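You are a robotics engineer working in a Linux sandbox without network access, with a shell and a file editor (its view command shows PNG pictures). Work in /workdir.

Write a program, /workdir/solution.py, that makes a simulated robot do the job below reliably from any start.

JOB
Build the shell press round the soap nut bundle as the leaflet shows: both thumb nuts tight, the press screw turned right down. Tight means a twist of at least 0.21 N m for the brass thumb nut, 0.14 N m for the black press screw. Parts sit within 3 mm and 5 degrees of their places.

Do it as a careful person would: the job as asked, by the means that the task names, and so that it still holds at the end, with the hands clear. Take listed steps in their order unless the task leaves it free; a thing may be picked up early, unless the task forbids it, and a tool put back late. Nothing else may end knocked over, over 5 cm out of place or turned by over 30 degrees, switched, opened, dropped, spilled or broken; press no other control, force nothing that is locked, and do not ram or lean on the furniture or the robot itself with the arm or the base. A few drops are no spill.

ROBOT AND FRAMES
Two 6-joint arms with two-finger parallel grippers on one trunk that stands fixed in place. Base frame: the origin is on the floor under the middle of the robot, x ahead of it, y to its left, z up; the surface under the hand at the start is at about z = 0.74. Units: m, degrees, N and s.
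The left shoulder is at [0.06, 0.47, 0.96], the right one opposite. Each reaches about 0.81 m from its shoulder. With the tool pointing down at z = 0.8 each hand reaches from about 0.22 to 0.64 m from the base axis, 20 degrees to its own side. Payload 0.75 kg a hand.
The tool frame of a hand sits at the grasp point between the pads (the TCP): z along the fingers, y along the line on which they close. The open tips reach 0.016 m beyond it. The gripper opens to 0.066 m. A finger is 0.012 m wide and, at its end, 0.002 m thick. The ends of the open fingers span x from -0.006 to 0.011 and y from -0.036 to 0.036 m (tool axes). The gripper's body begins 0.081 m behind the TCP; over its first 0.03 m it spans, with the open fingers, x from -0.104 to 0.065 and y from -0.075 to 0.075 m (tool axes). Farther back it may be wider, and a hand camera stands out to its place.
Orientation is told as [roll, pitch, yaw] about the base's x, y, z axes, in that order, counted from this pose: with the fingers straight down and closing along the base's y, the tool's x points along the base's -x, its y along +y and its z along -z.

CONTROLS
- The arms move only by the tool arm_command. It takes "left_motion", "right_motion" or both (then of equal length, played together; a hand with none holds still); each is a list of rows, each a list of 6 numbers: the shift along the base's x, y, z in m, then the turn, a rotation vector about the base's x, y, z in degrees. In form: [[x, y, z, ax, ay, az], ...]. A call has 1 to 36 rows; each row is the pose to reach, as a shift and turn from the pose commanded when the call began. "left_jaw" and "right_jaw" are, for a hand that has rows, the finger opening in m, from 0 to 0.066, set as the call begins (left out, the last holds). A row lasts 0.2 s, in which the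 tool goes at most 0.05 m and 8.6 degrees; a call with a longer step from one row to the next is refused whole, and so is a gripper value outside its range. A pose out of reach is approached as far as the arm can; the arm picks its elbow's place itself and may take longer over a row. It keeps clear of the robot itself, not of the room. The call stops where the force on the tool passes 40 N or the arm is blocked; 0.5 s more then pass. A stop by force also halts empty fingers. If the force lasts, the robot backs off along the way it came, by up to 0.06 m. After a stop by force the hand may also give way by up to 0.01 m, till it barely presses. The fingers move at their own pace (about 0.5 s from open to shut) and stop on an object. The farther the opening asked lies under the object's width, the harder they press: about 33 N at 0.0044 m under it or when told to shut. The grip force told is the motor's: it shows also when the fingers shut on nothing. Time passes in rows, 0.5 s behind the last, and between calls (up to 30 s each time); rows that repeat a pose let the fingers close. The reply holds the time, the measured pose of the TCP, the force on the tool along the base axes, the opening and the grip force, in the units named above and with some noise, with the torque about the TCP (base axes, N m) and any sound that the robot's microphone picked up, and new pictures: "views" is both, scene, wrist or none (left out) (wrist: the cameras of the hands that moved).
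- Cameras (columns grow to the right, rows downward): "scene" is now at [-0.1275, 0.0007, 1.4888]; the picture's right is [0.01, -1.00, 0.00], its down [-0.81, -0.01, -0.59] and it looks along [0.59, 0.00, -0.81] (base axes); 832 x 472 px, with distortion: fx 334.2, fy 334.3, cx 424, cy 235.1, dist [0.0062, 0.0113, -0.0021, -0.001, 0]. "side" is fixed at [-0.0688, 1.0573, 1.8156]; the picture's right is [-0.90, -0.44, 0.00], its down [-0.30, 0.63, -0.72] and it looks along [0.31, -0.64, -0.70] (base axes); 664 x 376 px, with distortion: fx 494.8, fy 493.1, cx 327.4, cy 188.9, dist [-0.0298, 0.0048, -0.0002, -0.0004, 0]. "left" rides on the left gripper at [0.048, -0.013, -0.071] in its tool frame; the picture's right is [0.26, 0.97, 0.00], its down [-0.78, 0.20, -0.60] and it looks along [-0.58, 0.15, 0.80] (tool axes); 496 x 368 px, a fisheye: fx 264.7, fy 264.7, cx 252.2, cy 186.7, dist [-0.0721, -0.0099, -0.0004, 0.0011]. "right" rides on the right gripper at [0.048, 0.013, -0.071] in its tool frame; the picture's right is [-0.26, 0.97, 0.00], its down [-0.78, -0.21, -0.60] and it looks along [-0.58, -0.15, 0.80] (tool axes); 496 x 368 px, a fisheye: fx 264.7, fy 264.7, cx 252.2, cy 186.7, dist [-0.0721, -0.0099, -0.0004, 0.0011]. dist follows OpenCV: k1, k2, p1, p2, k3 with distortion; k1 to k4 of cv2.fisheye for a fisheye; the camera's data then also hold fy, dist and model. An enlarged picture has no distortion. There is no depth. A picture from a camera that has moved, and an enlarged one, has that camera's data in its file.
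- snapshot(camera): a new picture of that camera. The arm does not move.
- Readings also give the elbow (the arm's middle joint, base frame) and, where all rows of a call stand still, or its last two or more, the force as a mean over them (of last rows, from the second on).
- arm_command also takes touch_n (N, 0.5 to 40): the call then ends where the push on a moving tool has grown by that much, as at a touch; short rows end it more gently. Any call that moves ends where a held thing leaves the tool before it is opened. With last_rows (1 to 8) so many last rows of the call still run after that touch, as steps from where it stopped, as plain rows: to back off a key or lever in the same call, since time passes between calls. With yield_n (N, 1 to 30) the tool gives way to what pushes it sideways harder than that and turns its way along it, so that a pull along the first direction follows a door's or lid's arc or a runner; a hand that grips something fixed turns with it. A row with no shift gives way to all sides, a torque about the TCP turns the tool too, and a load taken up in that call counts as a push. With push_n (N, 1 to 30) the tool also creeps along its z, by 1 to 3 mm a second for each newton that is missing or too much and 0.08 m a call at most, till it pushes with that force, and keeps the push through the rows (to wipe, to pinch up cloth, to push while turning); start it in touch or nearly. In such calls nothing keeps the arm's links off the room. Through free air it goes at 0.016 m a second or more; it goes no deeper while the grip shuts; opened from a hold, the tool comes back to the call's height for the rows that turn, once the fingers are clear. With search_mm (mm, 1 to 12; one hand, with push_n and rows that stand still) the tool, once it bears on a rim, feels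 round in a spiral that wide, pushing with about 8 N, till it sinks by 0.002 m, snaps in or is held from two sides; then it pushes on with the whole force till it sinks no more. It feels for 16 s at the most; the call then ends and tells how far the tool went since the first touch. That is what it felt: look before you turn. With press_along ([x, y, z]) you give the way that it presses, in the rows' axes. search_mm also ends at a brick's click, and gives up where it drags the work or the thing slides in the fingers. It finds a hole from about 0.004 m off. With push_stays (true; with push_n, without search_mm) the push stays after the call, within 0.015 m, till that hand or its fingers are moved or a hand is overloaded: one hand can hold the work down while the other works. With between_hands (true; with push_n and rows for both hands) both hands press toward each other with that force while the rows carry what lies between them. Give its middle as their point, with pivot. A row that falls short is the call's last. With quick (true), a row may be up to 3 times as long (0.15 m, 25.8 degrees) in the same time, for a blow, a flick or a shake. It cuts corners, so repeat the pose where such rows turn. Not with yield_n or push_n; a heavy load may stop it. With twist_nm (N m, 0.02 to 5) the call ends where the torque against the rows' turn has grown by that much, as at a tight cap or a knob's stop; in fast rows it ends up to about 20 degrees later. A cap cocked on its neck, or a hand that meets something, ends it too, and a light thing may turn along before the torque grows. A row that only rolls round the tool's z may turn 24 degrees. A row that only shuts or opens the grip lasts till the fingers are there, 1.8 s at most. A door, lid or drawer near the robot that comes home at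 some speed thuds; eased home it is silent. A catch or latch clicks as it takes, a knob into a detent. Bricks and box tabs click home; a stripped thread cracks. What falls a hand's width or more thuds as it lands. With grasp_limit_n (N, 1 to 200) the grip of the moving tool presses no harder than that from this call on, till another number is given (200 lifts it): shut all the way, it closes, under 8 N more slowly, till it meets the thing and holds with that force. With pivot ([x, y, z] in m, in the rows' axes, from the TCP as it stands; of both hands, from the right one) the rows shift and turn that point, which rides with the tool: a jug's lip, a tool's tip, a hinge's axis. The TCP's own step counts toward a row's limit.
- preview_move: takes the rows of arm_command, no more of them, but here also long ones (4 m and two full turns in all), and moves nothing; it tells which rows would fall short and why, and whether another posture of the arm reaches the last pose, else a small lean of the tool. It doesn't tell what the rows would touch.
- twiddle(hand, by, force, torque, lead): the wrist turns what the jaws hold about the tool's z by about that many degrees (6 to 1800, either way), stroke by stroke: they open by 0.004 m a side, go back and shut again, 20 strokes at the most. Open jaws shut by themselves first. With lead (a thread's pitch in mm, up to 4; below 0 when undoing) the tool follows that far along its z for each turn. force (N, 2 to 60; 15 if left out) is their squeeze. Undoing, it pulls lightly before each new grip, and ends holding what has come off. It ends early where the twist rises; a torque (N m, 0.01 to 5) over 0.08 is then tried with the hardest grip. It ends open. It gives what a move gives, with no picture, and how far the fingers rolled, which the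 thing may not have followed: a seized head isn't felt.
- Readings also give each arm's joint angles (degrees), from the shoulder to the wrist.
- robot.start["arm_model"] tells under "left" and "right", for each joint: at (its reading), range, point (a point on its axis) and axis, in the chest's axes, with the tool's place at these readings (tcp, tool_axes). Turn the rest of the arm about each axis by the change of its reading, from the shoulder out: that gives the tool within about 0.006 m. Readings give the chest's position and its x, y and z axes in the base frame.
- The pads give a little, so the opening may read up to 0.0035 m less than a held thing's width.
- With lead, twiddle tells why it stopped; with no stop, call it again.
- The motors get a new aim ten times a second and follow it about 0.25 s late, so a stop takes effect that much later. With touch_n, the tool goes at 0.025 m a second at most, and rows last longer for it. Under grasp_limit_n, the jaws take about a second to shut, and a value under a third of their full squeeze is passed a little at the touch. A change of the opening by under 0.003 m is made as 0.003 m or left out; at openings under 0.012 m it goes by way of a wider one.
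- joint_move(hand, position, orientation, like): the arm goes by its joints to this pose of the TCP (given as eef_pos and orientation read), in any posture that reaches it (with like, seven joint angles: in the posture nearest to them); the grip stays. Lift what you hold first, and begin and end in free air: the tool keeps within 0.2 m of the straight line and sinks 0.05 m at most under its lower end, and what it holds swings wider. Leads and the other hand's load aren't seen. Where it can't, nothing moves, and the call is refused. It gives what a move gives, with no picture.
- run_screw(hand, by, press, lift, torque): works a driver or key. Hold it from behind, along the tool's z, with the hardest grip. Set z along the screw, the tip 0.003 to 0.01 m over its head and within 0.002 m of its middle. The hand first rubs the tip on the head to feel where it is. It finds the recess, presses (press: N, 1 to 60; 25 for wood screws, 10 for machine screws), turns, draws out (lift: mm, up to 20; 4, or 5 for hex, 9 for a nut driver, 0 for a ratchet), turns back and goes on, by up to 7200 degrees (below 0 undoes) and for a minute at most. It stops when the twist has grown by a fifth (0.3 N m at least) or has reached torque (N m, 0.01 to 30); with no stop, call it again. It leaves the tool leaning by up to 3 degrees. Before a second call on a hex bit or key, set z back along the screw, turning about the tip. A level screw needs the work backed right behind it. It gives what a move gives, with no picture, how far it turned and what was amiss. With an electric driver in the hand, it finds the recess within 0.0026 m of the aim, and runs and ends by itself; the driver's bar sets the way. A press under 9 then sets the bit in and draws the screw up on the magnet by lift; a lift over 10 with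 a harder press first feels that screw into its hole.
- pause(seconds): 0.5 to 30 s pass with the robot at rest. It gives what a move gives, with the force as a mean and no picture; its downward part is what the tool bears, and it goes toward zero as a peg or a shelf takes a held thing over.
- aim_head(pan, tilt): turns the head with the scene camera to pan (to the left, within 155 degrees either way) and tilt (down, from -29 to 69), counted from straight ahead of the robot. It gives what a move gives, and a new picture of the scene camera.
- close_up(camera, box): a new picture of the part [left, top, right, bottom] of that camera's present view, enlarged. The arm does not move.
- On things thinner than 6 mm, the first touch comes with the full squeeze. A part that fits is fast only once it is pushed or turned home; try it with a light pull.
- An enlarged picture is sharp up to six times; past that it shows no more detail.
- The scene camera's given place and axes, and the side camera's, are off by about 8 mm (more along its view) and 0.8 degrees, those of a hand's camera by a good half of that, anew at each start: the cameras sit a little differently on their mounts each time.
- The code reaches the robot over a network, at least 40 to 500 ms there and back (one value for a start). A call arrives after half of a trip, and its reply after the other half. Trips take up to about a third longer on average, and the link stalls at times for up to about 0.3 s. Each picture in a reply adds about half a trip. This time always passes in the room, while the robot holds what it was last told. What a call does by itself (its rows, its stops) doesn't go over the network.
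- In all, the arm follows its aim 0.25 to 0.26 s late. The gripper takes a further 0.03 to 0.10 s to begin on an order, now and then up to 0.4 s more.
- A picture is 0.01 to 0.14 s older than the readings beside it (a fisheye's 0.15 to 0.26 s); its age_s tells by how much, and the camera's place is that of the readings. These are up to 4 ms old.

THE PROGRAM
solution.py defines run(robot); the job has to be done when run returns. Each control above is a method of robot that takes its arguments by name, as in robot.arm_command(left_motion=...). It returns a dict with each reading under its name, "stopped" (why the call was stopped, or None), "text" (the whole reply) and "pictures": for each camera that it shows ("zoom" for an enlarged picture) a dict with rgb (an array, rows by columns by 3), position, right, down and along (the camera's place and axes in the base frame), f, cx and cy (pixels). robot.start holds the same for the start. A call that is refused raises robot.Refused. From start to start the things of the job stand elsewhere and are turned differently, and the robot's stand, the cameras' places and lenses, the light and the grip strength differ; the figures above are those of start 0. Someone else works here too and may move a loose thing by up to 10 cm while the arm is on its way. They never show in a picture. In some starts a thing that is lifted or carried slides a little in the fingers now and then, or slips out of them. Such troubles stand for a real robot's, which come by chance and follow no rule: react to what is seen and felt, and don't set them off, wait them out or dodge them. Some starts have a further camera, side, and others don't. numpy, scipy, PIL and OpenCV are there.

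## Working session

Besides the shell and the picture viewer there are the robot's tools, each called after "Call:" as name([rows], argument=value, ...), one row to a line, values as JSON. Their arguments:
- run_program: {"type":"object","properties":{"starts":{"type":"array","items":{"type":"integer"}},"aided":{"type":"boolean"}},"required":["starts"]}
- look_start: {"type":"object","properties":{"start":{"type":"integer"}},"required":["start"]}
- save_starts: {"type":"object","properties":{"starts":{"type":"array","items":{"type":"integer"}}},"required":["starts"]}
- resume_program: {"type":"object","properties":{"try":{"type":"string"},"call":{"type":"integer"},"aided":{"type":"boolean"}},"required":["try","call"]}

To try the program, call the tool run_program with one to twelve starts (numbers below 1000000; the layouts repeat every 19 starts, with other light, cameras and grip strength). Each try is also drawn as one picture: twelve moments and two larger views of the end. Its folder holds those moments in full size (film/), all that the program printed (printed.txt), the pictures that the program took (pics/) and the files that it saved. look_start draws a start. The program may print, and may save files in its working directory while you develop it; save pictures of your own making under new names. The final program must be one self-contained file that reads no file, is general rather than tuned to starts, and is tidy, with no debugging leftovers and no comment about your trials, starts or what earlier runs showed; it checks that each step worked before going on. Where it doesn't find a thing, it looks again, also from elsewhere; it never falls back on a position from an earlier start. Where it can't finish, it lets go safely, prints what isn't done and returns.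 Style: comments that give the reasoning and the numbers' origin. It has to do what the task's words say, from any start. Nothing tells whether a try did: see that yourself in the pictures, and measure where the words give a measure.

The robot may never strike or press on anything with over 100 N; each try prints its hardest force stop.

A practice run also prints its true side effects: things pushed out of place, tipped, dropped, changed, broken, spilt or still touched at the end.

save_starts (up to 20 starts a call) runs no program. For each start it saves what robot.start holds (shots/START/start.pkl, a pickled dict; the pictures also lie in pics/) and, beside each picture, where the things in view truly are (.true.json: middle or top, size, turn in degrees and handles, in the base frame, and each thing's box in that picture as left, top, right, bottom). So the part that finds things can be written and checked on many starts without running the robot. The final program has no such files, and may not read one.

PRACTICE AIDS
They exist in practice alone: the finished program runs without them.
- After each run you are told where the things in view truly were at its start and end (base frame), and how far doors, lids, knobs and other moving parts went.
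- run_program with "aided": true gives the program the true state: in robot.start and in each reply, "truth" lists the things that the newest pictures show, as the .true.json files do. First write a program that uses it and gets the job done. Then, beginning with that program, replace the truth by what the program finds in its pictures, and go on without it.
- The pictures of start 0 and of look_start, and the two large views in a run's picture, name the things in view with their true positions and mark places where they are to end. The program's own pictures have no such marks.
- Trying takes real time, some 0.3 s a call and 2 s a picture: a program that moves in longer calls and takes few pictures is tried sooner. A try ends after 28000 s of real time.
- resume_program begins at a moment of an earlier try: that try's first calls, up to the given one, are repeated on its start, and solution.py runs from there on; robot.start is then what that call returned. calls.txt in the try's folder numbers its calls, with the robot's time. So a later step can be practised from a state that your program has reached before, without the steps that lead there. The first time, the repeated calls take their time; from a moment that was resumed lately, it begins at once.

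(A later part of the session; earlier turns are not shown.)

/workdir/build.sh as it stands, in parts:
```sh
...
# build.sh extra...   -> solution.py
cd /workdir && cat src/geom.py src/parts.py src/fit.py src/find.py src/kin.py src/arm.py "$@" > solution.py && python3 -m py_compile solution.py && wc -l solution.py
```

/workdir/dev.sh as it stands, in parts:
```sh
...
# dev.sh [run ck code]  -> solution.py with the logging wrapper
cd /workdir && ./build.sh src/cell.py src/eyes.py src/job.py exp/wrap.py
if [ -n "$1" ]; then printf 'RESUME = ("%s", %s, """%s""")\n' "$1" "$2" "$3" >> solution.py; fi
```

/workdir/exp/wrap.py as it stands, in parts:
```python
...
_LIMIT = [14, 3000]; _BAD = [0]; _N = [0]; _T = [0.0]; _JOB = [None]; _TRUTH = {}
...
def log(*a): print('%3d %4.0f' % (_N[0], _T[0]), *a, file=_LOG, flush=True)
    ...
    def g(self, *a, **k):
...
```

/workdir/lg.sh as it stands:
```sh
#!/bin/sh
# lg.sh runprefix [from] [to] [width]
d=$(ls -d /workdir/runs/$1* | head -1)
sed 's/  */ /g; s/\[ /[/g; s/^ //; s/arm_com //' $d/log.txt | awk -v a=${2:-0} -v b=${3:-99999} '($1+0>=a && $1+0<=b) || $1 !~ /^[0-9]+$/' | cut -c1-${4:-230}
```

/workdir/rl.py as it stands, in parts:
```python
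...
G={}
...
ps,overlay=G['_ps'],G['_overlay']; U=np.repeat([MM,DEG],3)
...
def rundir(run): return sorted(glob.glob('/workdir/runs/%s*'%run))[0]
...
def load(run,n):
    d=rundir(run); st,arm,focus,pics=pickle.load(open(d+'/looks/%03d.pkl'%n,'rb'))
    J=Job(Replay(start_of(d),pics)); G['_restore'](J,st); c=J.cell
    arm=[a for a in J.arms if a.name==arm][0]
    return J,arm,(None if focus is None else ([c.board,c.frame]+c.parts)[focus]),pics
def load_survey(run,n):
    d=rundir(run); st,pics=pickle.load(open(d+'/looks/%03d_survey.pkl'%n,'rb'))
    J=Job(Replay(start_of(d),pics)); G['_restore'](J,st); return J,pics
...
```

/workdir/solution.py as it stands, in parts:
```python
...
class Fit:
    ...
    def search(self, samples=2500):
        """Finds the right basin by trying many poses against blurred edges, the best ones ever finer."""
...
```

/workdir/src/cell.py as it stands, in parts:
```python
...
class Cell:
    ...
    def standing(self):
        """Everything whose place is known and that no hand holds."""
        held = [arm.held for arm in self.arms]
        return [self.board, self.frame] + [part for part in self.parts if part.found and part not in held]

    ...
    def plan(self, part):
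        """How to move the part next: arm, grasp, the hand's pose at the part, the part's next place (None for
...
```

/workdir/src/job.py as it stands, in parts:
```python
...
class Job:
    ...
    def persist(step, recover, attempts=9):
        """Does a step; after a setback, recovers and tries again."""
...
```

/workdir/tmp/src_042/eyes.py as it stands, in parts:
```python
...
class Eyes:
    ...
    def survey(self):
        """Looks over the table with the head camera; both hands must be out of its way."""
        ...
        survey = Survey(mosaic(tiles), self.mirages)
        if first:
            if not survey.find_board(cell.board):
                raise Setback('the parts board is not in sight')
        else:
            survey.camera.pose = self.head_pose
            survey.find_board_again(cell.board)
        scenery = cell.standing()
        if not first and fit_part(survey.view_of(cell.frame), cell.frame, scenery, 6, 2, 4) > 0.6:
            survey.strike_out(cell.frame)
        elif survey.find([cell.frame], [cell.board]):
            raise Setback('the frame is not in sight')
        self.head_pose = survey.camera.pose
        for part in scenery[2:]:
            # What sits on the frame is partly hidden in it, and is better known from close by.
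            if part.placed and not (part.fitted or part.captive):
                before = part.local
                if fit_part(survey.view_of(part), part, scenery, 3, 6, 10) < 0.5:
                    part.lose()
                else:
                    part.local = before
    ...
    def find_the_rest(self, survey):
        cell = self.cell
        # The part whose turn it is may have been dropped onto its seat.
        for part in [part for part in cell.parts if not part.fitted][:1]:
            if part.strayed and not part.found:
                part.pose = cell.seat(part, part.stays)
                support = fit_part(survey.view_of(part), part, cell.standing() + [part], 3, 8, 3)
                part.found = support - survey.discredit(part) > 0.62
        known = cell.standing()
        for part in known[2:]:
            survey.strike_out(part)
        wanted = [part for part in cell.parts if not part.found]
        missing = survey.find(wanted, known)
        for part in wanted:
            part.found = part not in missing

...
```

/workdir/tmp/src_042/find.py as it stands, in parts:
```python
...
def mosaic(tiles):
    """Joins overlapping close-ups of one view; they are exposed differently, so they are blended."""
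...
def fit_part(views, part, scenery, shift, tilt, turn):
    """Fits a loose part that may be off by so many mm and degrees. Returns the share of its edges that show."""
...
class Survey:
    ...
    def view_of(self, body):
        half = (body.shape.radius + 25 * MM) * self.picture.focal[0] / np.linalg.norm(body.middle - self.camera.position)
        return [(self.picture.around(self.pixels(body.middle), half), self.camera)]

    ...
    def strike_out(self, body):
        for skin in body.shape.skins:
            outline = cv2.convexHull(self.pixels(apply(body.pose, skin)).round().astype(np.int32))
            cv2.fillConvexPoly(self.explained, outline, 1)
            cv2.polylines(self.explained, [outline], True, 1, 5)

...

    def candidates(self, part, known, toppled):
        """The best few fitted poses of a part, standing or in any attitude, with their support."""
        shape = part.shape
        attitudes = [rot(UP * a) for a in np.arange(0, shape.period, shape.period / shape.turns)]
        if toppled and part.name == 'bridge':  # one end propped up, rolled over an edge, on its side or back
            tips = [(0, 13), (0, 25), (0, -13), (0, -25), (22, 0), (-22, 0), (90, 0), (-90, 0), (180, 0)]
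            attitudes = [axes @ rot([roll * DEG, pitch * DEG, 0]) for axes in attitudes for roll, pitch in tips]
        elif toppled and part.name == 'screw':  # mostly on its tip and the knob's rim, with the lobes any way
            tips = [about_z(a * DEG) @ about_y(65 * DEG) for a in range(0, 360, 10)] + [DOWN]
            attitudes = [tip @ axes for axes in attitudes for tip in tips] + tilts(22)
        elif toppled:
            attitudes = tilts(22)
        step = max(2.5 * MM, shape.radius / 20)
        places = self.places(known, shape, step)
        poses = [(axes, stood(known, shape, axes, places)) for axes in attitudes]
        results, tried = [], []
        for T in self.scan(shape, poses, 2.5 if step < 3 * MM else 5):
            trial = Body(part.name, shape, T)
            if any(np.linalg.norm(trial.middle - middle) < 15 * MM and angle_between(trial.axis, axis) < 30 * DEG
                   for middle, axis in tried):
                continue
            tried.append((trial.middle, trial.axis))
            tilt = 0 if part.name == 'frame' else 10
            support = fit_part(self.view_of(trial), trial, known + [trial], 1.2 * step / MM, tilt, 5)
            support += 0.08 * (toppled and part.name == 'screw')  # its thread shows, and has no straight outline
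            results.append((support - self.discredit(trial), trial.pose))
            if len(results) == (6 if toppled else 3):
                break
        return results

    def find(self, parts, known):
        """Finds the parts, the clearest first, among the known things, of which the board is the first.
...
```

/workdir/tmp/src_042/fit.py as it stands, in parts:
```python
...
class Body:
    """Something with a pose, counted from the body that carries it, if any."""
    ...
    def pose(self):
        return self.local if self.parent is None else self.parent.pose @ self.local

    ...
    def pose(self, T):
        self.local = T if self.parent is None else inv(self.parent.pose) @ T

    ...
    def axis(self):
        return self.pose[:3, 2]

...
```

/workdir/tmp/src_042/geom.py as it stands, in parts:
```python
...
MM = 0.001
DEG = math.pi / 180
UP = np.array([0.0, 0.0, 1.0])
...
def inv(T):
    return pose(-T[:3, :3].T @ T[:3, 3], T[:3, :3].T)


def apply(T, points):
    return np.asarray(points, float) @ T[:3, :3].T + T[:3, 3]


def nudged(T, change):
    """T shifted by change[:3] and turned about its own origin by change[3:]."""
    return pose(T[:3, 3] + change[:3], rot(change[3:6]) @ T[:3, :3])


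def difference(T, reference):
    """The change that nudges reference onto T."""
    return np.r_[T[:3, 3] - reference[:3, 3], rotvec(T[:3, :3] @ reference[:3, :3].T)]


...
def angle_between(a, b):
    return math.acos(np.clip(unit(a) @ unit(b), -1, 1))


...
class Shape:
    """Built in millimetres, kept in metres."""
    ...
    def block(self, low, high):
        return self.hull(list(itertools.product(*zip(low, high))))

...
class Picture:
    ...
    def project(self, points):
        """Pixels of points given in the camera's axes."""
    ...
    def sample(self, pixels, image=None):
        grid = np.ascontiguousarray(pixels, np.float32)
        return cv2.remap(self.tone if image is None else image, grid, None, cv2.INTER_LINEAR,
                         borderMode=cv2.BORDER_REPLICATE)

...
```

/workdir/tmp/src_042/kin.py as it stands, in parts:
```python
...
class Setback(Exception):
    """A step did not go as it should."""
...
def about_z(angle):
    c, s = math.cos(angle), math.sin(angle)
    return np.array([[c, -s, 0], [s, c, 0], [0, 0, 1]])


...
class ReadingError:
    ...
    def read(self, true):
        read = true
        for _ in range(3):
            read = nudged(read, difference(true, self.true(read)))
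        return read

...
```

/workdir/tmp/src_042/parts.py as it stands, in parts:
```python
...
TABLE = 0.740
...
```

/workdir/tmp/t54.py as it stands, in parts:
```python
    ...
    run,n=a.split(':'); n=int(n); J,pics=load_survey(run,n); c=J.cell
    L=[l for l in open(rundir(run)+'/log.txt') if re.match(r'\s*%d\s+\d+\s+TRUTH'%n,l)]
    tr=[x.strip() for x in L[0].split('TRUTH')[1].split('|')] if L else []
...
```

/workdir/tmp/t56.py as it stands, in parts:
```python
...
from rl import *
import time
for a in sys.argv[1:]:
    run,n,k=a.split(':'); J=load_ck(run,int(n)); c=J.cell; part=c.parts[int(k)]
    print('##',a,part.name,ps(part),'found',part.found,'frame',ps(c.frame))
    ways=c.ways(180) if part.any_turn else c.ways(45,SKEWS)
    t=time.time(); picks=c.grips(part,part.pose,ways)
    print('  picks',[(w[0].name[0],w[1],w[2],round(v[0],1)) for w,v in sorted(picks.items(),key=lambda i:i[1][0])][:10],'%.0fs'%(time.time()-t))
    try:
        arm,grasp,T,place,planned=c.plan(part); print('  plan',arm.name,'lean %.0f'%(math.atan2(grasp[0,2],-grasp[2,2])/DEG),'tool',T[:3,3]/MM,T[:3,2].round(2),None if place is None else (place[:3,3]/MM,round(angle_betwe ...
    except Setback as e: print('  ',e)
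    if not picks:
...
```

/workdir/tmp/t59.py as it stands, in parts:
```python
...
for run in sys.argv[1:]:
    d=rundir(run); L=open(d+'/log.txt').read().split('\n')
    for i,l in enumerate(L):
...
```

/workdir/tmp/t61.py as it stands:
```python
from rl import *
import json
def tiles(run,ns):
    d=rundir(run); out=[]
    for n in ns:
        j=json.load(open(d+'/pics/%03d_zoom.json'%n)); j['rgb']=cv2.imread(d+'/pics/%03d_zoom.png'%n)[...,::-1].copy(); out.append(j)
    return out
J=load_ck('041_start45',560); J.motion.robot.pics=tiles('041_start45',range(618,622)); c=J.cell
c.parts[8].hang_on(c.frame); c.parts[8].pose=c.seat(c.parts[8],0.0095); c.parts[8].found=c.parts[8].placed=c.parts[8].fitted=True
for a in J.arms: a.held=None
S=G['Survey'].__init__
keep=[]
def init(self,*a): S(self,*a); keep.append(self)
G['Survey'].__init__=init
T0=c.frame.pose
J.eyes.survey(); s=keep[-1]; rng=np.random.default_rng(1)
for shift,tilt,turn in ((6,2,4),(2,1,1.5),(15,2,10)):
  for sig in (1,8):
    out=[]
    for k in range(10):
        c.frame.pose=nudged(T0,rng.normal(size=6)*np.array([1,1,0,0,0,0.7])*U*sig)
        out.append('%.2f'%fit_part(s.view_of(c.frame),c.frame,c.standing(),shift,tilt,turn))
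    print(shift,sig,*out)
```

```bash
cd /workdir && export OMP_NUM_THREADS=1 && export PYTHONPATH=/workdir:$PYTHONPATH; python3 - <<'EOF'
def sub(f, a, b):
    s = open(f).read()
    assert s.count(a) == 1, (f, a, s.count(a))
    open(f, 'w').write(s.replace(a, b))
sub('src/find.py', '''    def candidates(self, part, known, toppled):''', '''    def find_frame_again(self, frame, scenery):
        """Seeks the frame, with all that it carries, ever farther round where it was thought to be."""
        before = frame.pose
        for shift, turn in ((2, 0), (6, 0), (15, 0), (6, 10), (6, -10), (15, 20), (15, -20), (15, 40), (15, -40)):
            frame.pose = before @ pose(axes=about_z(turn * DEG))
            if fit_part(self.view_of(frame), frame, scenery, shift, 2, 0.7 * shift) > 0.65:
                self.strike_out(frame)
                return True
        frame.pose = before
        return False

    def candidates(self, part, known, toppled):''')
sub('src/eyes.py', '''        if not first and fit_part(survey.view_of(cell.frame), cell.frame, scenery, 6, 2, 4) > 0.6:
            survey.strike_out(cell.frame)
        elif survey.find([cell.frame], [cell.board]):
            raise Setback('the frame is not in sight')
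''', '''        if (first or not survey.find_frame_again(cell.frame, scenery)) and survey.find([cell.frame], [cell.board]):
            raise Setback('the frame is not in sight')
''')
s=open('tmp/t61.py').read()
s=s[:s.index('for shift,tilt')]+'''
import time
for sig in (1,8,20):
    out=[]
    for k in range(12):
        c.frame.pose=nudged(T0,rng.normal(size=6)*np.array([1,1,0,0,0,1])*U*sig); t=time.time()
        ok=s.find_frame_again(c.frame,c.standing()); d=difference(c.frame.pose,T0)/U
        out.append('%s%.0f/%.0f(%.0fs)'%('' if ok else 'NO',np.linalg.norm(d[:3]),d[5],time.time()-t))
    print(sig,*out)
'''
open('tmp/t61.py','w').write(s)
EOF
cat > tmp/t62.py <<'EOF'
from rl import *
import re
so=G['fit_part']; got=[]
def fp(views,part,scenery,*a):
    s=so(views,part,scenery,*a)
    if a==(3,8,3): got.append((part,s))
    return s
G['fit_part']=fp
G['Survey'].find=lambda s,parts,known: list(parts)
for a in sys.argv[1:]:
    run,n=a.split(':'); n=int(n); J,pics=load_survey(run,n); c=J.cell; got.clear()
    L=[l for l in open(rundir(run)+'/log.txt') if re.match(r'\s*%d\s+\d+\s+TRUTH'%n,l)]
    tr=[re.sub(' +',' ',x.strip()) for x in L[0].split('TRUTH')[1].split('|')]
    try: J.eyes.survey()
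    except Setback as x: print(a,x)
    for p,s in got:
        if s>0.4: print(a[9:],p.name,'%.2f'%s,(p.middle/MM).round(),tr[0],tr[1],flush=True)
EOF
python3 tmp/t61.py & python3 tmp/t62.py $(cat tmp/surveys.txt); wait
```

```text
40:291 ram 0.64 [264. -39. 849.] fra[253 -43 815] y-93 t0 ram[253 -43 849] y-146 t0
41:196 sieve 0.92 [264. -44. 803.] fra[271 -49 815] y-99 t0 sie[273 -52 806] y5 t11
1 1/-0(0s) 0/-0(0s) 1/-0(0s) 1/-0(0s) 1/-0(0s) 1/-0(0s) 1/-0(0s) 1/-0(0s) 1/-0(0s) 0/-0(0s) 1/-0(0s) 1/-0(0s)
8 0/-0(0s) 1/-0(0s) 1/-0(0s) 1/-0(1s) 1/-0(0s) 1/-0(1s) 1/-0(1s) 1/-0(0s) 1/-0(0s) 1/-0(0s) 1/-0(0s) 0/-0(0s)
20 1/-0(1s) 1/-0(2s) 1/-0(0s) 3/3(0s) 1/-0(0s) 1/-0(1s) 0/-0(1s) 0/0(1s) 1/-0(1s) 1/-0(0s) 1/-0(0s) 1/-0(1s)
41:254 basket 0.89 [261. -42. 827.] fra[271 -49 815] y-99 t0 bas[271 -50 828] y39 t0
41:296 bundle 0.88 [262. -42. 819.] fra[271 -49 815] y-99 t0 bun[272 -50 819] y-47 t0
42:194 sieve 0.63 [264. -43. 800.] fra[255 -28 815] y-89 t0 sie[254 -29 802] y-120 t0
44:208 sieve 0.59 [243. -29. 801.] fra[250 -36 815] y-72 t0 sie[250 -35 802] y-98 t0
45:285 basket 0.78 [267. -38. 827.] fra[265 -42 815] y-89 t0 bas[267 -41 828] y84 t0
45:533 nut 0.94 [ 267. -105.  895.] fra[265 -42 815] y-88 t0 nut[ 267 -108 895] y150 t0
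49:299 bundle 0.41 [250. -44. 817.] fra[248 -49 815] y-76 t0 bun[315 29 755] y-68 t180
49:407 ram 0.80 [251. -47. 847.] fra[248 -49 815] y-76 t0 ram[249 -49 849] y-101 t0
041_start50:520 the frame is not in sight
```

```bash
cd /workdir && export OMP_NUM_THREADS=1 && export PYTHONPATH=/workdir:$PYTHONPATH; sed -i 's/part.found = support - survey.discredit(part) > 0.62/part.found = support - survey.discredit(part) > 0.5  # its mate explains much of its outline/' src/eyes.py; cat > tmp/t63.py <<'EOF'
from rl import *
so=G['fit_part']; got=[]
def fp(views,part,scenery,*a):
    s=so(views,part,scenery,*a)
    if part.name=='frame': got.append((s,part.pose,views))
    return s
G['fit_part']=fp
G['Survey'].find=lambda s,parts,known: list(parts)
out=[]; ims=[]
for a in sys.argv[1:]:
    run,n=a.split(':'); n=int(n); J,pics=load_survey(run,n); c=J.cell; got.clear()
    try: J.eyes.survey()
    except Setback as x: pass
    if not got: continue
    if len(got)>1 or got[0][0]<0.72:
        print(a[4:],sum(p.fitted for p in c.parts),' '.join('%.2f'%g[0] for g in got),flush=True)
        s,c.frame.pose,v=max(got,key=lambda g:g[0]); ims.append(cv2.resize(overlay(v[0][0],v[0][1],[c.frame],c.standing()),(400,400)))
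    out.append(got[-1][0])
print(np.percentile(out,[0,5,25,50,75,100]))
cv2.imwrite('tmp/m.png',np.hstack(ims[:4]))
EOF
python3 tmp/t63.py $(cat tmp/surveys.txt)
```

```text
start48:76 0 0.49 0.93
start49:166 0 0.43 0.91
start50:512 8 0.62 0.61 0.60 0.61 0.60 0.60 0.89
start50:520 8 0.60 0.60 0.60 0.60 0.60 0.60 0.60 0.39 0.59
start50:524 8 0.61 0.61 0.61 0.61 0.61 0.61 0.89
start50:562 8 0.61 0.61 0.61 0.66
[0.59 0.8  0.86 0.87 0.89 0.95]
```

View /workdir/tmp/m.png

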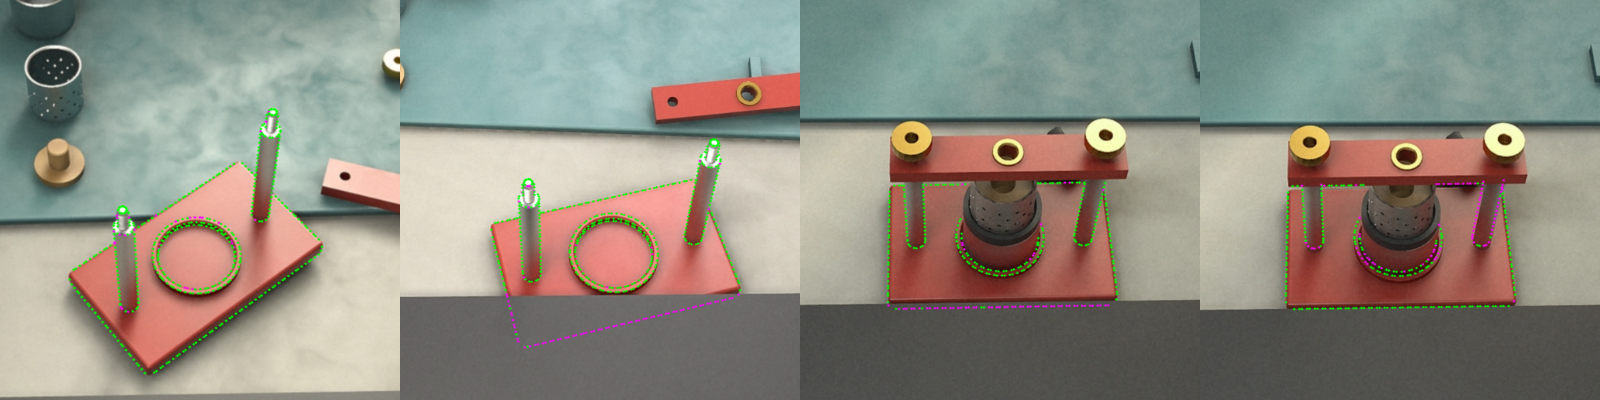

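```bash
cd /workdir && export OMP_NUM_THREADS=1 && export PYTHONPATH=/workdir:$PYTHONPATH; cat > tmp/t64.py <<'EOF'
from rl import *
for d in sorted(glob.glob('runs/04[01]_start*')):
    fs=sorted(glob.glob(d+'/looks/*_survey.pkl'))
    if len(fs)<2: continue
    st,pics=pickle.load(open(fs[1],'rb')); pic=mosaic(pics[-4:]); C=st['head_pose']; out=[]
    for y in (-0.3,-0.18,0.12,0.3):
        xs=np.arange(0.17,0.27,0.0005); P=np.array([[(x,y+dy,TABLE) for x in xs] for dy in np.linspace(-.02,.02,9)])
        t=pic.sample(pic.project(apply(inv(C),P))).mean(axis=(0,2)); g=np.abs(np.gradient(t)); out.append(xs[np.argmax(g)]/MM)
    print(d[5:],np.round(out),(C[:3,3]/MM).round(),flush=True)
EOF
python3 tmp/t64.py
```

```text
040_start19 [218. 220. 223. 225.] [-128.   -4. 1493.]
040_start20 [221. 222. 225. 227.] [-125.   -1. 1488.]
040_start21 [218. 218. 220. 221.] [-120.   -5. 1466.]
040_start22 [226. 225. 222. 221.] [-128.    2. 1483.]
040_start23 [212. 213. 216. 218.] [-124.   -6. 1464.]
040_start24 [225. 226. 229. 230.] [-122.    0. 1477.]
040_start25 [227. 228. 230. 232.] [-128.   -3. 1492.]
040_start26 [220. 222. 229. 232.] [-130.   -2. 1489.]
040_start29 [222. 222. 220. 219.] [-137.   -2. 1488.]
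040_start37 [229. 228. 225. 224.] [-128.    6. 1485.]
040_start38 [222. 223. 227. 229.] [-123.   -2. 1472.]
041_start39 [221. 220. 219. 219.] [-130.   -1. 1501.]
041_start40 [232. 232. 232. 233.] [-121.    4. 1487.]
041_start41 [212. 211. 209. 208.] [-127.   -0. 1472.]
041_start42 [228. 230. 235. 237.] [-121.   -8. 1472.]
041_start43 [224. 222. 217. 214.] [-130.    4. 1482.]
041_start44 [212. 213. 215. 217.] [-132.    1. 1492.]
041_start45 [221. 221. 221. 221.] [-121.    4. 1473.]
041_start46 [226. 227. 231. 233.] [-121.   -0. 1488.]
041_start48 [231. 230. 227. 226.] [-128.   -3. 1483.]
041_start49 [226. 225. 222. 220.] [-130.   -0. 1484.]
041_start50 [220. 218. 215. 212.] [-129.    0. 1492.]
041_start51 [226. 227. 229. 231.] [-126.   -5. 1490.]
```

```bash
cd /workdir && export OMP_NUM_THREADS=1 && export PYTHONPATH=/workdir:$PYTHONPATH; python3 - <<'EOF'
def sub(f, a, b):
    s = open(f).read()
    assert s.count(a) == 1, (f, a, s.count(a))
    open(f, 'w').write(s.replace(a, b))
sub('src/find.py', '''        before = frame.pose
        for shift, turn in''', '''        # The robot's own beam hides the table up to x = 0.21 to 0.24, and its edge would pass for the frame's.
        edge = (self.camera.position + (0.242, 0, TABLE)) / 2 / MM
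        beam = Body('beam', Shape().block(edge - (100, 600, 5), edge + (0, 600, 0)))
        before = frame.pose
        for shift, turn in''')
sub('src/find.py', "fit_part(self.view_of(frame), frame, scenery, shift, 2, 0.7 * shift)", "fit_part(self.view_of(frame), frame, scenery + [beam], shift, 2, 0.7 * shift)")
EOF
python3 tmp/t61.py & python3 tmp/t63.py $(cat tmp/surveys.txt); wait
```

```text
1 0/-0(0s) 0/-0(0s) 0/-0(0s) 0/-0(0s) 0/-0(0s) 0/-0(0s) 0/-0(0s) 0/-0(0s) 0/-0(0s) 0/-0(0s) 0/-0(0s) 0/-0(0s)
8 1/-0(0s) 1/-1(0s) 1/-0(0s) 1/-1(0s) 0/-0(0s) 1/-0(0s) 0/-0(0s) 0/-0(0s) 0/-0(0s) 1/-0(0s) 1/-0(0s) 0/-0(0s)
20 1/-1(0s) 0/0(1s) 0/-0(1s) 0/-0(0s) 2/1(0s) 0/-0(0s) 0/-0(1s) 0/0(0s) 0/-0(1s) 0/-0(0s) 0/-0(0s) 0/-0(1s)
start48:76 0 0.49 0.93
start49:166 0 0.52 0.95
[0.78 0.87 0.92 0.94 0.96 1.  ]
```

```bash
cd /workdir && export OMP_NUM_THREADS=1 && export PYTHONPATH=/workdir:$PYTHONPATH; (python3 tmp/t59.py $(ls runs | grep '^040_start' | grep -v start27) > tmp/t59.out 2>&1 &); cat > tmp/t65.py <<'EOF'
from rl import *
import time
so=G['fit_part']
def fp(views,part,scenery,*a):
    m=part.middle; s=so(views,part,scenery,*a)
    if part.name=='screw' and s>0.4: print('   fit',(m/MM).round(),'%.2f'%s,(part.middle/MM).round(),part.axis.round(2))
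    return s
G['fit_part']=fp
for a in sys.argv[1:]:
    run,n=a.split(':'); J,pics=load_survey(run,int(n)); c=J.cell; J.eyes.survey(); p=c.parts[8]; print(a,p.found)
    if p.found:
        t=time.time()
        try:
            arm,grasp,T,place,planned=c.plan(p); print('  plan',arm.name,'lean %.0f'%(math.atan2(grasp[0,2],-grasp[2,2])/DEG),'tool',T[:3,3]/MM,T[:3,2].round(2),None if place is None else (place[:3,3]/MM,round(angle_between(place[:3,2],UP)/DEG)),'%.0fs'%(time.time()-t))
        except Setback as e: print(e)
EOF
python3 tmp/t65.py 041_start39:485 041_start39:534 041_start46:687
```

```text
   fit [ 555. -155.  763.] 0.57 [ 555. -154.  763.] [ 0.13 -0.91  0.39]
   fit [ 690. -148.  760.] 0.53 [ 690. -147.  760.] [-0.13 -0.99  0.08]
041_start39:485 False
   fit [ 553. -155.  764.] 0.63 [ 554. -154.  764.] [ 0.14 -0.89  0.43]
   fit [ 690. -148.  760.] 0.48 [ 690. -148.  760.] [-0.13 -0.98  0.12]
   fit [ 208. -473.  755.] 0.46 [ 207. -474.  756.] [-0.2  -0.89  0.42]
   fit [ 560. -190.  776.] 0.47 [ 561. -190.  776.] [-0.13  0.91 -0.38]
   fit [ 554. -154.  764.] 0.58 [ 554. -154.  764.] [ 0.14 -0.89  0.43]
   fit [ 554. -154.  764.] 0.49 [ 554. -154.  764.] [ 0.23 -0.91  0.34]
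   fit [ 554. -154.  764.] 0.61 [ 554. -154.  764.] [ 0.14 -0.89  0.43]
   fit [ 554. -154.  764.] 0.52 [ 554. -154.  764.] [ 0.14 -0.89  0.43]
   fit [ 554. -154.  764.] 0.58 [ 554. -154.  765.] [ 0.13 -0.91  0.4 ]
041_start39:534 True
  plan right lean -8 tool [ 558.74 -181.6   780.59] [-0.15  0.82 -0.55] None 1s
   fit [ 588. -220.  764.] 0.87 [ 588. -222.  764.] [-0.83 -0.38  0.41]
   fit [ 573. -230.  770.] 0.53 [ 574. -229.  770.] [-0.7   0.19  0.68]
   fit [ 590. -233.  763.] 0.49 [ 588. -232.  762.] [-0.83  0.21  0.51]
   fit [ 583. -243.  764.] 0.45 [ 580. -242.  763.] [-0.54  0.69  0.48]
   fit [ 560. -225.  776.] 0.48 [ 559. -223.  775.] [ 0.84 -0.36 -0.39]
   fit [ 553. -230.  773.] 0.41 [ 556. -231.  774.] [-0.17  0.4   0.9 ]
   fit [ 588. -222.  764.] 0.83 [ 588. -222.  764.] [-0.83 -0.38  0.41]
   fit [ 588. -222.  764.] 0.87 [ 589. -223.  763.] [-0.83 -0.37  0.41]
   fit [ 588. -222.  764.] 0.81 [ 588. -223.  763.] [-0.84 -0.37  0.41]
041_start46:687 True
  plan right lean -30 tool [ 565.96 -232.4   782.21] [ 0.55  0.22 -0.81] (array([435.  , -80.22, 748.  ]), 0) 3s
```

```bash
cd /workdir && sed -i "s/support += 0.08 \* (toppled/support += 0.12 * (toppled/" src/find.py; cat tmp/t59.out | cut -c1-200; for r in 39 46 48 40 43 42; do echo "## $r"; grep -E "SETBACK|== recover|GAVE|== fit|== seek" runs/041_start$r/log.txt | sed 's/  */ /g' | cut -c1-70 | awk -v r=$r '(r==39&&$1>470&&$1<500)||(r==46&&$1>670&&$1<695)||(r==48&&$1>350&&$1<380)||(r==40&&$1>360&&$1<380)||(r==43&&$1>295&&$1<315)||(r==42&&$1>220&&$1<245)'; done; head -3 runs/041_start39/calls.txt; ls runs | tail -3
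```

```text
start20 332 bridge right lean 8 skew 10 (array([436.1,  31.6, 759.2]), 12) -> bridge right lean 8 skew 10 True back 2 pitch 46.9 4s
start22 99 cup right lean 38 skew 0 (array([469.8, -82.9, 748. ]), 0) -> cup right lean 45 skew 0 True back 0 pitch 74.9 7s
## 39
476 941 !! SETBACK in send : a move ended early: the held thing left t
476 941 == recover
485 952 == fit screw
485 952 == seek screw
489 952 !! SETBACK in plan : no arm can bring the screw to its place
489 952 == recover
493 952 == fit screw
493 952 == seek screw
## 46
678 1306 !! SETBACK in send : a move ended early: the held thing left 
678 1306 == recover
687 1317 == fit screw
687 1317 == seek screw
## 48
358 632 !! SETBACK in send : a move ended early: the held thing left t
358 632 == recover
368 645 == fit ram
378 687 !! SETBACK in pick : the ram is not in the right hand
378 687 == recover
## 40
362 647 !! SETBACK in send : a move ended early: stopped in row 12 (ri
362 647 == recover
372 660 == fit nut
375 673 !! SETBACK in plan : no arm can bring the nut to its place
375 673 == recover
## 43
302 751 !! SETBACK in send : a move ended early: the held thing left t
302 751 == recover
311 762 == fit bridge
311 762 !! SETBACK in plan : no arm can bring the bridge to its place
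311 762 == recover
## 42
224 410 !! SETBACK in send : a move ended early: stopped in row 13 (le
224 410 == recover
233 419 == fit basket
233 419 == seek basket
240 467 !! SETBACK in plan : no arm can bring the basket to its place
240 467 == recover
1 1.1 s joint_move
2 2.1 s joint_move
3 6.4 s arm_command
041_start49
041_start50
041_start51
```

```bash
cd /workdir && ./build.sh src/cell.py src/eyes.py src/job.py exp/wrap.py && cat >> solution.py <<'EOF'
import re as _re
_START = int(_re.findall(r'start(\d+)', os.getcwd())[-1])
_CK, _K = {39: (485, 8), 46: (687, 8), 48: (368, 4), 40: (372, 6), 43: (311, 5), 42: (233, 2), 44: (48, 0)}[_START]
RESUME = ('041_start%d' % _START, _CK, 'J.persist(functools.partial(J.bring, c.parts[%d]), J.recover, 3)' % _K)
_LIMIT[:] = 8, 3000
EOF
python3 -m py_compile solution.py
```

```text
2464 solution.py
```

Call:
resume_program(try="041_start44", call=48, aided=true)

```text
start 44: the program ran to its end; ended at 186 s after 49 calls; force stops 0; side effects: none; picture: runs/042_start44/film.png
truly, at the start (base frame, m): red press frame middle [0.539, -0.074, 0.823], turned -89.0 degrees; drip cup middle [0.644, 0.005, 0.77], turned 26.0 degrees; black sieve plate middle [0.589, 0.22, 0.756], turned -67.0 degrees; press basket middle [0.521, 0.073, 0.772], turned 4.0 degrees; brown soap nut bundle middle [0.445, 0.123, 0.763], turned -62.0 degrees; wooden ram middle [0.37, 0.112, 0.761], turned -91.0 degrees; red press bridge middle [0.496, -0.381, 0.754], turned 166.0 degrees; brass thumb nut middle [0.532, -0.223, 0.755], turned -40.0 degrees; brass thumb nut middle [0.542, -0.304, 0.755], turned 34.0 degrees; black press screw middle [0.606, -0.273, 0.773], turned -89.0 degrees; teal parts board middle [0.524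, -0.074, 0.755], turned -89.0 degrees
truly, at the end (base frame, m): red press frame middle [0.27, -0.046, 0.815], turned -89.0 degrees; drip cup middle [0.271, -0.046, 0.778], turned 128.0 degrees; black sieve plate middle [0.588, 0.221, 0.756], turned -67.0 degrees; press basket middle [0.52, 0.073, 0.772], turned 4.0 degrees; brown soap nut bundle middle [0.444, 0.123, 0.763], turned -62.0 degrees; wooden ram middle [0.369, 0.112, 0.761], turned -91.0 degrees; red press bridge middle [0.495, -0.381, 0.754], turned 166.0 degrees; brass thumb nut middle [0.532, -0.223, 0.755], turned -40.0 degrees; brass thumb nut middle [0.541, -0.304, 0.755], turned 34.0 degrees; black press screw middle [0.605, -0.273, 0.773], turned -89.0 degrees; teal parts board middle [0.523, -0.074, 0.755], turned -89.0 degrees; teal t-shirt middle [0.511, 0.493, 0.772], its own corners (two of the hem, then the upper outer ends) [[0.515, 0.414, 0.741], [0.507, 0.486, 0.741], [0.609, 0.542, 0.741], [0.434, 0.438, 0.741]], the middle of its top edge [0.534, 0.577, 0.745], 20% lying open
fitted 0 real 144 s
```

Call:
resume_program(try="041_start46", call=687, aided=true)

```text
start 46: the program ran to its end; ended at 1428 s after 48 calls; force stops 0; side effects: none; picture: runs/043_start46/film.png
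truly, at the start (base frame, m): red press frame middle [0.581, 0.017, 0.823], turned 8.0 degrees; drip cup middle [0.625, 0.143, 0.77], turned -89.0 degrees; black sieve plate middle [0.407, 0.184, 0.756], turned -121.0 degrees; press basket middle [0.507, 0.141, 0.772], turned -88.0 degrees; brown soap nut bundle middle [0.563, 0.229, 0.763], turned 58.0 degrees; wooden ram middle [0.681, 0.28, 0.76], turned -86.0 degrees; red press bridge middle [0.414, -0.175, 0.761], turned -55.0 degrees; brass thumb nut middle [0.512, -0.158, 0.755], turned 102.0 degrees; brass thumb nut middle [0.475, -0.305, 0.755], turned 65.0 degrees; black press screw middle [0.617, -0.206, 0.773], turned -88.0 degrees; teal parts board middle [0.532, -0.008, 0.755], turned -88.0 degrees
truly, at the end (base frame, m): red press frame middle [0.256, -0.039, 0.815], turned 87.0 degrees; drip cup middle [0.255, -0.04, 0.778], turned -91.0 degrees; black sieve plate middle [0.256, -0.04, 0.802], turned -155.0 degrees; press basket middle [0.256, -0.039, 0.828], turned -127.0 degrees; brown soap nut bundle middle [0.256, -0.038, 0.819], turned 15.0 degrees; wooden ram middle [0.256, -0.039, 0.849], turned -119.0 degrees; red press bridge middle [0.256, -0.039, 0.876], turned -93.0 degrees; brass thumb nut middle [0.252, -0.105, 0.895], turned -13.0 degrees; brass thumb nut middle [0.259, 0.027, 0.895], turned 110.0 degrees; black press screw middle [0.256, -0.039, 0.901], turned -153.0 degrees; teal parts board middle [0.527, -0.009, 0.755], turned -88.0 degrees; teal t-shirt middle [0.511, 0.543, 0.772], its own corners (two of the hem, then the upper outer ends) [[0.515, 0.464, 0.741], [0.507, 0.536, 0.741], [0.609, 0.592, 0.741], [0.434, 0.488, 0.741]], the middle of its top edge [0.534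, 0.627, 0.745], 20% lying open
fitted 8 real 186 s
```

Call:
resume_program(try="041_start48", call=368, aided=true)

```text
start 48: the program ran to its end; ended at 862 s after 94 calls; force stops 0; side effects: none; picture: runs/044_start48/film.png
truly, at the start (base frame, m): red press frame middle [0.574, -0.113, 0.823], turned -20.0 degrees; drip cup middle [0.607, 0.089, 0.77], turned -51.0 degrees; black sieve plate middle [0.616, 0.187, 0.756], turned -80.0 degrees; press basket middle [0.503, 0.074, 0.772], turned -89.0 degrees; brown soap nut bundle middle [0.384, 0.159, 0.763], turned -97.0 degrees; wooden ram middle [0.43, 0.069, 0.763], turned -48.0 degrees; red press bridge middle [0.388, -0.231, 0.755], turned 72.0 degrees; brass thumb nut middle [0.535, -0.232, 0.755], turned -160.0 degrees; brass thumb nut middle [0.589, -0.332, 0.755], turned -171.0 degrees; black press screw middle [0.607, -0.275, 0.773], turned -89.0 degrees; teal parts board middle [0.525, -0.076, 0.755], turned -89.0 degrees
truly, at the end (base frame, m): red press frame middle [0.26, -0.035, 0.815], turned -87.0 degrees; drip cup middle [0.26, -0.035, 0.778], turned -68.0 degrees; black sieve plate middle [0.26, -0.035, 0.802], turned -48.0 degrees; press basket middle [0.261, -0.035, 0.828], turned -115.0 degrees; brown soap nut bundle middle [0.261, -0.034, 0.819], turned -122.0 degrees; wooden ram middle [0.26, -0.035, 0.849], turned 113.0 degrees; red press bridge middle [0.386, -0.23, 0.755], turned 72.0 degrees; brass thumb nut middle [0.533, -0.231, 0.755], turned -160.0 degrees; brass thumb nut middle [0.588, -0.332, 0.755], turned -171.0 degrees; black press screw middle [0.606, -0.274, 0.773], turned -89.0 degrees; teal parts board middle [0.523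, -0.076, 0.755], turned -89.0 degrees; teal t-shirt middle [0.511, 0.493, 0.772], its own corners (two of the hem, then the upper outer ends) [[0.515, 0.414, 0.741], [0.507, 0.486, 0.741], [0.609, 0.542, 0.741], [0.434, 0.438, 0.741]], the middle of its top edge [0.534, 0.577, 0.745], 20% lying open
fitted 4 real 327 s
```

```bash
cd /workdir; ls runs | tail -3; for r in $(ls runs | tail -3); do echo "## $r"; ./lg.sh $r 0 9999 190 | grep -v "^[0-9]* [0-9]* [lr] \[" | grep -v "settled\|joint_m" | head -45; done
```

```text
042_start44
043_start46
044_start48
## 042_start44
48 0 PLAN cup right lean 52 skew 0 (array([434.8, -70.7, 748. ]), 0)
48 0 == pick right cup
52 105 LOOK r d[2.2 -4. -1.3 -0.1 -0.8 -0.2] sup 0.78/315 | cup sup 0.85 d[-0.7 -0.6 0.4 0. -0. 0. ] [636.8 6.8 748.1] t0.0 TRUE[643 5 770] y26 t0
55 108 LOOK r d[-0.2 -0.3 0. -0. -0.1 0. ] sup 0.76/328 | cup sup 0.86 d[-0.4 -0.4 0.1 -0. 0. -0. ] [636.4 6.4 748.2] t0.0 TRUE[643 5 770] y26 t0
61 121 == set_down right
65 129 LOOK r d[0.1 -1. -1. 0. 0.4 -0.1] sup 0.82/390 | cup sup 0.74 d[2.5 -0.5 3.1 0.2 -1.1 -0.1] TRUE[444 -72 804] y118 t2
68 136 == release right
73 142 LOOK r d[0.5 0.2 0.7 -0. -0.1 0. ] sup 0.76/541 | cup sup 0.88 d[0.1 0.1 -1. -0.2 -0.7 0. ] [432.6 -70.5 748.1] t0.0 TRUE[439 -73 770] y118 t0
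73 142 PLAN cup right lean 0 skew 0 None
73 142 == pick right cup
77 152 LOOK r d[0.8 -1.3 -1.3 0.1 -0.2 0.1] sup 0.79/576 | cup sup 0.95 d[0.1 0.8 0.4 0. -0. 0. ] [432.7 -69.8 748.5] t0.0 TRUE[439 -73 770] y118 t0
80 156 LOOK r d[0.1 0.8 0. -0.1 0. -0. ] sup 0.86/525 | cup sup 0.95 d[-0. 0.5 0.1 -0. 0. 0. ] [432.7 -69.2 748.6] t0.0 TRUE[439 -73 770] y118 t0
83 163 == insert right
86 168 LOOK r d[-0.6 0.3 -1. -0.1 -0. -0.1] sup 0.73/633 | cup sup 0.97 d[1.7 -0.1 8.3 0.2 3.1 -0. ] TRUE[268 -45 796] y128 t2
91 176 LOOK r d[0.3 -0.4 0.1 0. 0. 0. ] sup 0.72/636 | cup sup 0.97 d[0. 0. -0. -0. 0. 0.] TRUE[270 -46 787] y128 t0
92 179 == release right
95 185 == check_placed right cup
97 185 LOOK r d[-0.6 -0.1 0.4 0. -0. 0.1] sup 0.77/917 | cup sup 0.98 d[-0.4 -0.6 -0.1 -0.1 0.2 0.1] [263.7 -40.5 756. ] t0.0 seat[0.2 -0.9 0. ] t0.0 TRUE[271 -46 778] y128 t0
97 185 END fitted 0 real 144 s cpu 15
## 043_start46
687 0 == seek screw
691 0 SURVEY fra[262.8 -37.7 739.4] t0.0 y86.8 | scr[609.4 -213.4 753.1] t65.9 y-77.8
691 0 TRUTH fra[256 -39 815] y87 t0 | scr[582 -221 763] y-77 t65
691 0 PLAN screw right lean -30 skew 0 (array([435. , -80.2, 748. ]), 0)
691 0 == pick right screw
694 1355 LOOK r d[0.7 0.6 0.1 0.2 0.3 0.2] sup 0.68/187 | screw sup 0.74 d[-1.8 0.9 3.9 1.4 -3.2 1. ] [607.6 -212.5 757. ] t69.4 y-75.2 TRUE[582 -221 763] y-77 t65
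697 1360 LOOK r d[-0.2 0.2 0.6 -0.1 0. 0. ] sup 0.74/181 | screw sup 0.78 d[2.3 -0.8 -0.4 -0.4 -0.5 -1.8] [610. -213.2 756.6] t69.7 y-76.7 TRUE[582 -221 763] y-77 t65
700 1368 == set_down right
704 1376 LOOK r d[1.7 -1.5 -0.4 -0.1 0.5 -0.3] sup 0.82/296 | screw sup 0.67 d[0.4 0.5 1.1 -0.5 1.2 -0.6] TRUE[429 -81 797] y-169 t4
706 1381 == release right
711 1387 LOOK r d[1.1 -0.4 -0.5 -0. 0.6 -0.1] sup 0.84/437 | screw sup 0.69 d[-0.6 1.2 -1. -0.1 -0.4 -0.1] [434.5 -79.5 748.5] t0.0 y-169.2 TRUE[427 -79 773] y-169 t0
711 1387 PLAN screw right lean 0 skew 0 None
711 1387 == pick right screw
714 1394 LOOK r d[1.1 -0.2 -0.4 0.1 -0. -0.1] sup 0.88/350 | screw sup 0.76 d[-0.8 0.2 0.3 -0. 0. -0.1] [433.7 -79.3 748.8] t0.0 y-169.4 TRUE[427 -79 773] y-169 t0
717 1397 LOOK r d[0.1 -0.2 -0.5 -0. -0.1 0. ] sup 0.86/349 | screw sup 0.83 d[-0.1 -0. -0.4 0. 0. 0.2] [433.6 -79.3 748.4] t0.0 y-169.2 TRUE[427 -79 773] y-169 t0
720 1405 == insert right
723 1410 LOOK r d[3.3 1.4 -1. -0.1 -0. -0.2] sup 0.78/602 | screw sup 0.82 d[0.6 0.3 0.1 -0.9 0.5 -0. ] TRUE[259 -36 923] y-153 t0
728 1417 LOOK r d[0.3 -0.3 -0.2 -0. 0.1 -0.1] sup 0.82/602 | screw sup 0.83 d[-0.1 0.1 0. -0.1 -0.1 -0.2] TRUE[257 -38 911] y-153 t1
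730 1422 == release right
733 1427 == check_placed right screw
735 1427 LOOK r d[-0.7 -0.1 0.3 0. -0.3 -0. ] sup 0.80/744 | screw sup 0.76 d[-0.2 -1.1 0.9 -0.7 0.7 0.2] [262.2 -37.9 876.8] t0.9 y-153.3 seat[-0.6 0.7 11.9] t0.9 TRUE[256 -39 901] y-153 t0
735 1427 END fitted 8 real 186 s cpu 43
## 044_start48
368 0 PLAN ram left lean -135 skew 0 (array([434.8, 9.9, 768.9]), 90)
368 0 == pick left ram
372 664 LOOK l d[-1.7 0.5 -0.3 0. 0.2 0.1] sup 0.65/473 | ram sup 0.82 d[-1.4 0.6 -0. 6.4 0.3 172.6] [354.7 -9.1 768.9] t178.4 TRUE[350 -8 755] y-109 t180
375 668 LOOK l d[-0.2 -0.4 0.2 -0.1 0. 0. ] sup 0.69/476 | ram sup 0.80 d[-0.2 -0.3 -0.2 -0.1 0.1 0. ] [354.4 -9.4 768.8] t178.2 TRUE[350 -8 755] y-109 t180
378 675 == set_down left
383 687 LOOK l d[0. 0.5 -0.5 -0.3 -0. -0.1] sup 0.74/287 | ram sup 0.77 d[-0.1 0. -1.1 0.2 1.7 -0.2] TRUE[428 -6 800] y-177 t88
386 694 == release left
389 699 == seek ram
395 705 SURVEY fra[266.1 -37.2 739.6] t0.0 y93.2 | ram MISSING TRUE[428 -15 763] y135 t120 | bri[394.1 -231.4 747.8] t0.0 y72.4 | nut[541.3 -231.1 747.9] t0.0 | nut[596.4 -330.7 747.9] t0.0 
395 705 TRUTH fra[260 -35 815] y-87 t0 | ram[428 -15 763] y135 t120 | bri[386 -230 755] y72 t0 | nut[533 -231 755] y-160 t0 | nut[588 -332 755] y-171 t0 | scr[606 -274 773] y-89 t0
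397 721 LOOK l d[-0.2 0.7 3.2 -0.1 0.2 -0.1] sup 0.68/434
398 721 FROM ram MISSING TRUE[428 -15 763] y135 t120
401 733 LOOK r d[1. 0.1 0.3 0.1 -0.1 -0.1] sup 0.80/725
402 733 FROM ram MISSING TRUE[428 -15 763] y135 t120
405 747 LOOK l d[0.6 1.4 2.3 0.2 0.1 0.2] sup 0.74/338
406 747 FROM ram MISSING TRUE[428 -15 763] y135 t120
409 760 LOOK r d[-0.3 0.6 1.9 -0.1 0.3 -0.1] sup 0.85/584
410 760 FROM ram[433.9 -3.6 773.4] t123.2 TRUE[428 -15 763] y135 t120
410 760 PLAN ram right lean -75 skew 0 (array([439.5, -13.1, 761.5]), 40)
410 760 == pick right ram
413 778 LOOK r d[-0.4 -0.8 1.3 -0.2 -0.7 -0.1] sup 0.74/316 | ram sup 0.93 d[0.9 1.3 -1.1 -3.4 -1. 1.8] [434.8 -2.3 772.3] t119.8 TRUE[428 -15 763] y135 t120
416 782 LOOK r d[0.3 0.4 0. -0.1 -0.2 -0. ] sup 0.83/304 | ram sup 0.97 d[0.2 0.2 0. 0.2 -0.1 0.2] [435. -2.1 772.3] t119.9 TRUE[428 -15 763] y135 t120
424 797 == set_down right
428 806 LOOK r d[2.8 -1.9 -1.3 -0.2 0.2 -0.4] sup 0.77/336 | ram sup 0.93 d[-0.2 -0.5 -0. -0. 0.7 -0.5] TRUE[427 -8 792] y109 t42
430 810 == release right
433 816 == seek ram
439 822 SURVEY fra[266.1 -37.2 739.6] t0.0 y93.2 | ram[438.1 -18. 747.9] t0.0 | bri[394.1 -231.4 747.8] t0.0 y72.4 | nut[541.3 -231.1 747.9] t0.0 | nut[596.5 -330.7 747.9] t0.0 | scr[614. -2
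439 822 TRUTH fra[260 -35 815] y-87 t0 | ram[432 -17 763] y110 t0 | bri[386 -230 755] y72 t0 | nut[533 -231 755] y-160 t0 | nut[588 -332 755] y-171 t0 | scr[606 -274 773] y-89 t0
439 822 PLAN ram right lean 8 skew 0 None
439 822 == pick right ram
443 832 LOOK r d[-0.3 -0.1 -0.7 0.1 -0. 0. ] sup 0.92/197 | ram sup 0.99 d[0.1 0.1 -0.3 0. 0. -13.7] [438.2 -17.9 747.6] t0.0 TRUE[432 -17 763] y110 t0
446 836 LOOK r d[0. 0.2 0.3 0.1 -0. -0.1] sup 0.97/191 | ram sup 0.99 d[-0.1 0.2 0.2 0. 0. 0. ] [438.2 -17.7 747.8] t0.0 TRUE[432 -17 763] y110 t0
449 843 == insert right
452 847 LOOK r d[-0.2 0.2 0.1 -0. 0.2 -0. ] sup 0.84/711 | ram sup 0.93 d[-2.2 -1.1 -0.8 -0.2 -1.2 -0.2] TRUE[265 -31 890] y113 t1
455 850 LOOK r d[-0.3 -0.1 0. 0. -0.1 0. ] sup 0.85/708 | ram sup 0.97 d[-0. -0. 0. -0.1 -0.1 0. ] TRUE[260 -35 872] y113 t1
457 855 == release right
460 861 == check_placed right ram
462 861 LOOK r d[0.2 -0.5 -0.1 0.1 0. -0. ] sup 0.81/860 | ram sup 0.97 d[0.1 -1.1 -0.6 -0.1 0.2 0.1] [266.7 -37.5 833.5] t0.2 seat[-0.2 -0.4 -0.1] t0.2 TRUE[260 -35 849] y113 t0
462 861 END fitted 4 real 327 s cpu 66
```

```bash
cd /workdir && cat tmp/t59.out | cut -c1-220; ./build.sh src/cell.py src/eyes.py src/job.py; awk 'length>120{print FILENAME": "FNR": "length}' src/*.py; python3 - <<'EOF'
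import ast,re,collections
s=open('/workdir/solution.py').read(); t=ast.parse(s)
names=collections.Counter(re.findall(r'[A-Za-z_]\w*',re.sub(r'#.*|"""[\s\S]*?"""','',s)))
print([n for n,c in names.items() if c==1 and re.search(r'(def|class) %s\b|^\s*(self\.)?%s\s*[,=]|import %s'%(n,n,n),s,re.M)])
for f in ast.walk(t):
    if isinstance(f,ast.FunctionDef):
        st=[n.id for n in ast.walk(f) if isinstance(n,ast.Name) and isinstance(n.ctx,ast.Store)]+[a.arg for a in f.args.args]
        ld={n.id for n in ast.walk(f) if isinstance(n,ast.Name) and isinstance(n.ctx,ast.Load)}
        un={x for x in st if x not in ld and x not in('_','self')}
        if un: print(f.name,un)
EOF
```

```text
start20 332 bridge right lean 8 skew 10 (array([436.1,  31.6, 759.2]), 12) -> bridge right lean 8 skew 10 True back 2 pitch 46.9 4s
start22 99 cup right lean 38 skew 0 (array([469.8, -82.9, 748. ]), 0) -> cup right lean 45 skew 0 True back 0 pitch 74.9 7s
start23 228 bridge right lean -8 skew 10 (array([398.8,   3.8, 751.1]), 12) -> bridge right lean -8 skew 10 True back 2 pitch 44.4 7s
start25 49 cup right lean 52 skew 0 (array([ 434.8, -109.9,  748. ]), 0) -> cup right lean 52 skew 0 True back 7 pitch 79.2 5s
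start25 68 cup right lean 52 skew 0 (array([ 434.8, -109.9,  748. ]), 0) -> cup right lean 52 skew 0 True back 7 pitch 80.0 5s
2315 solution.py
src/arm.py: 10: 122
src/cell.py: 212: 123
src/find.py: 138: 121
src/parts.py: 93: 121
['numpy', 'borderMode', 'prepend']
```

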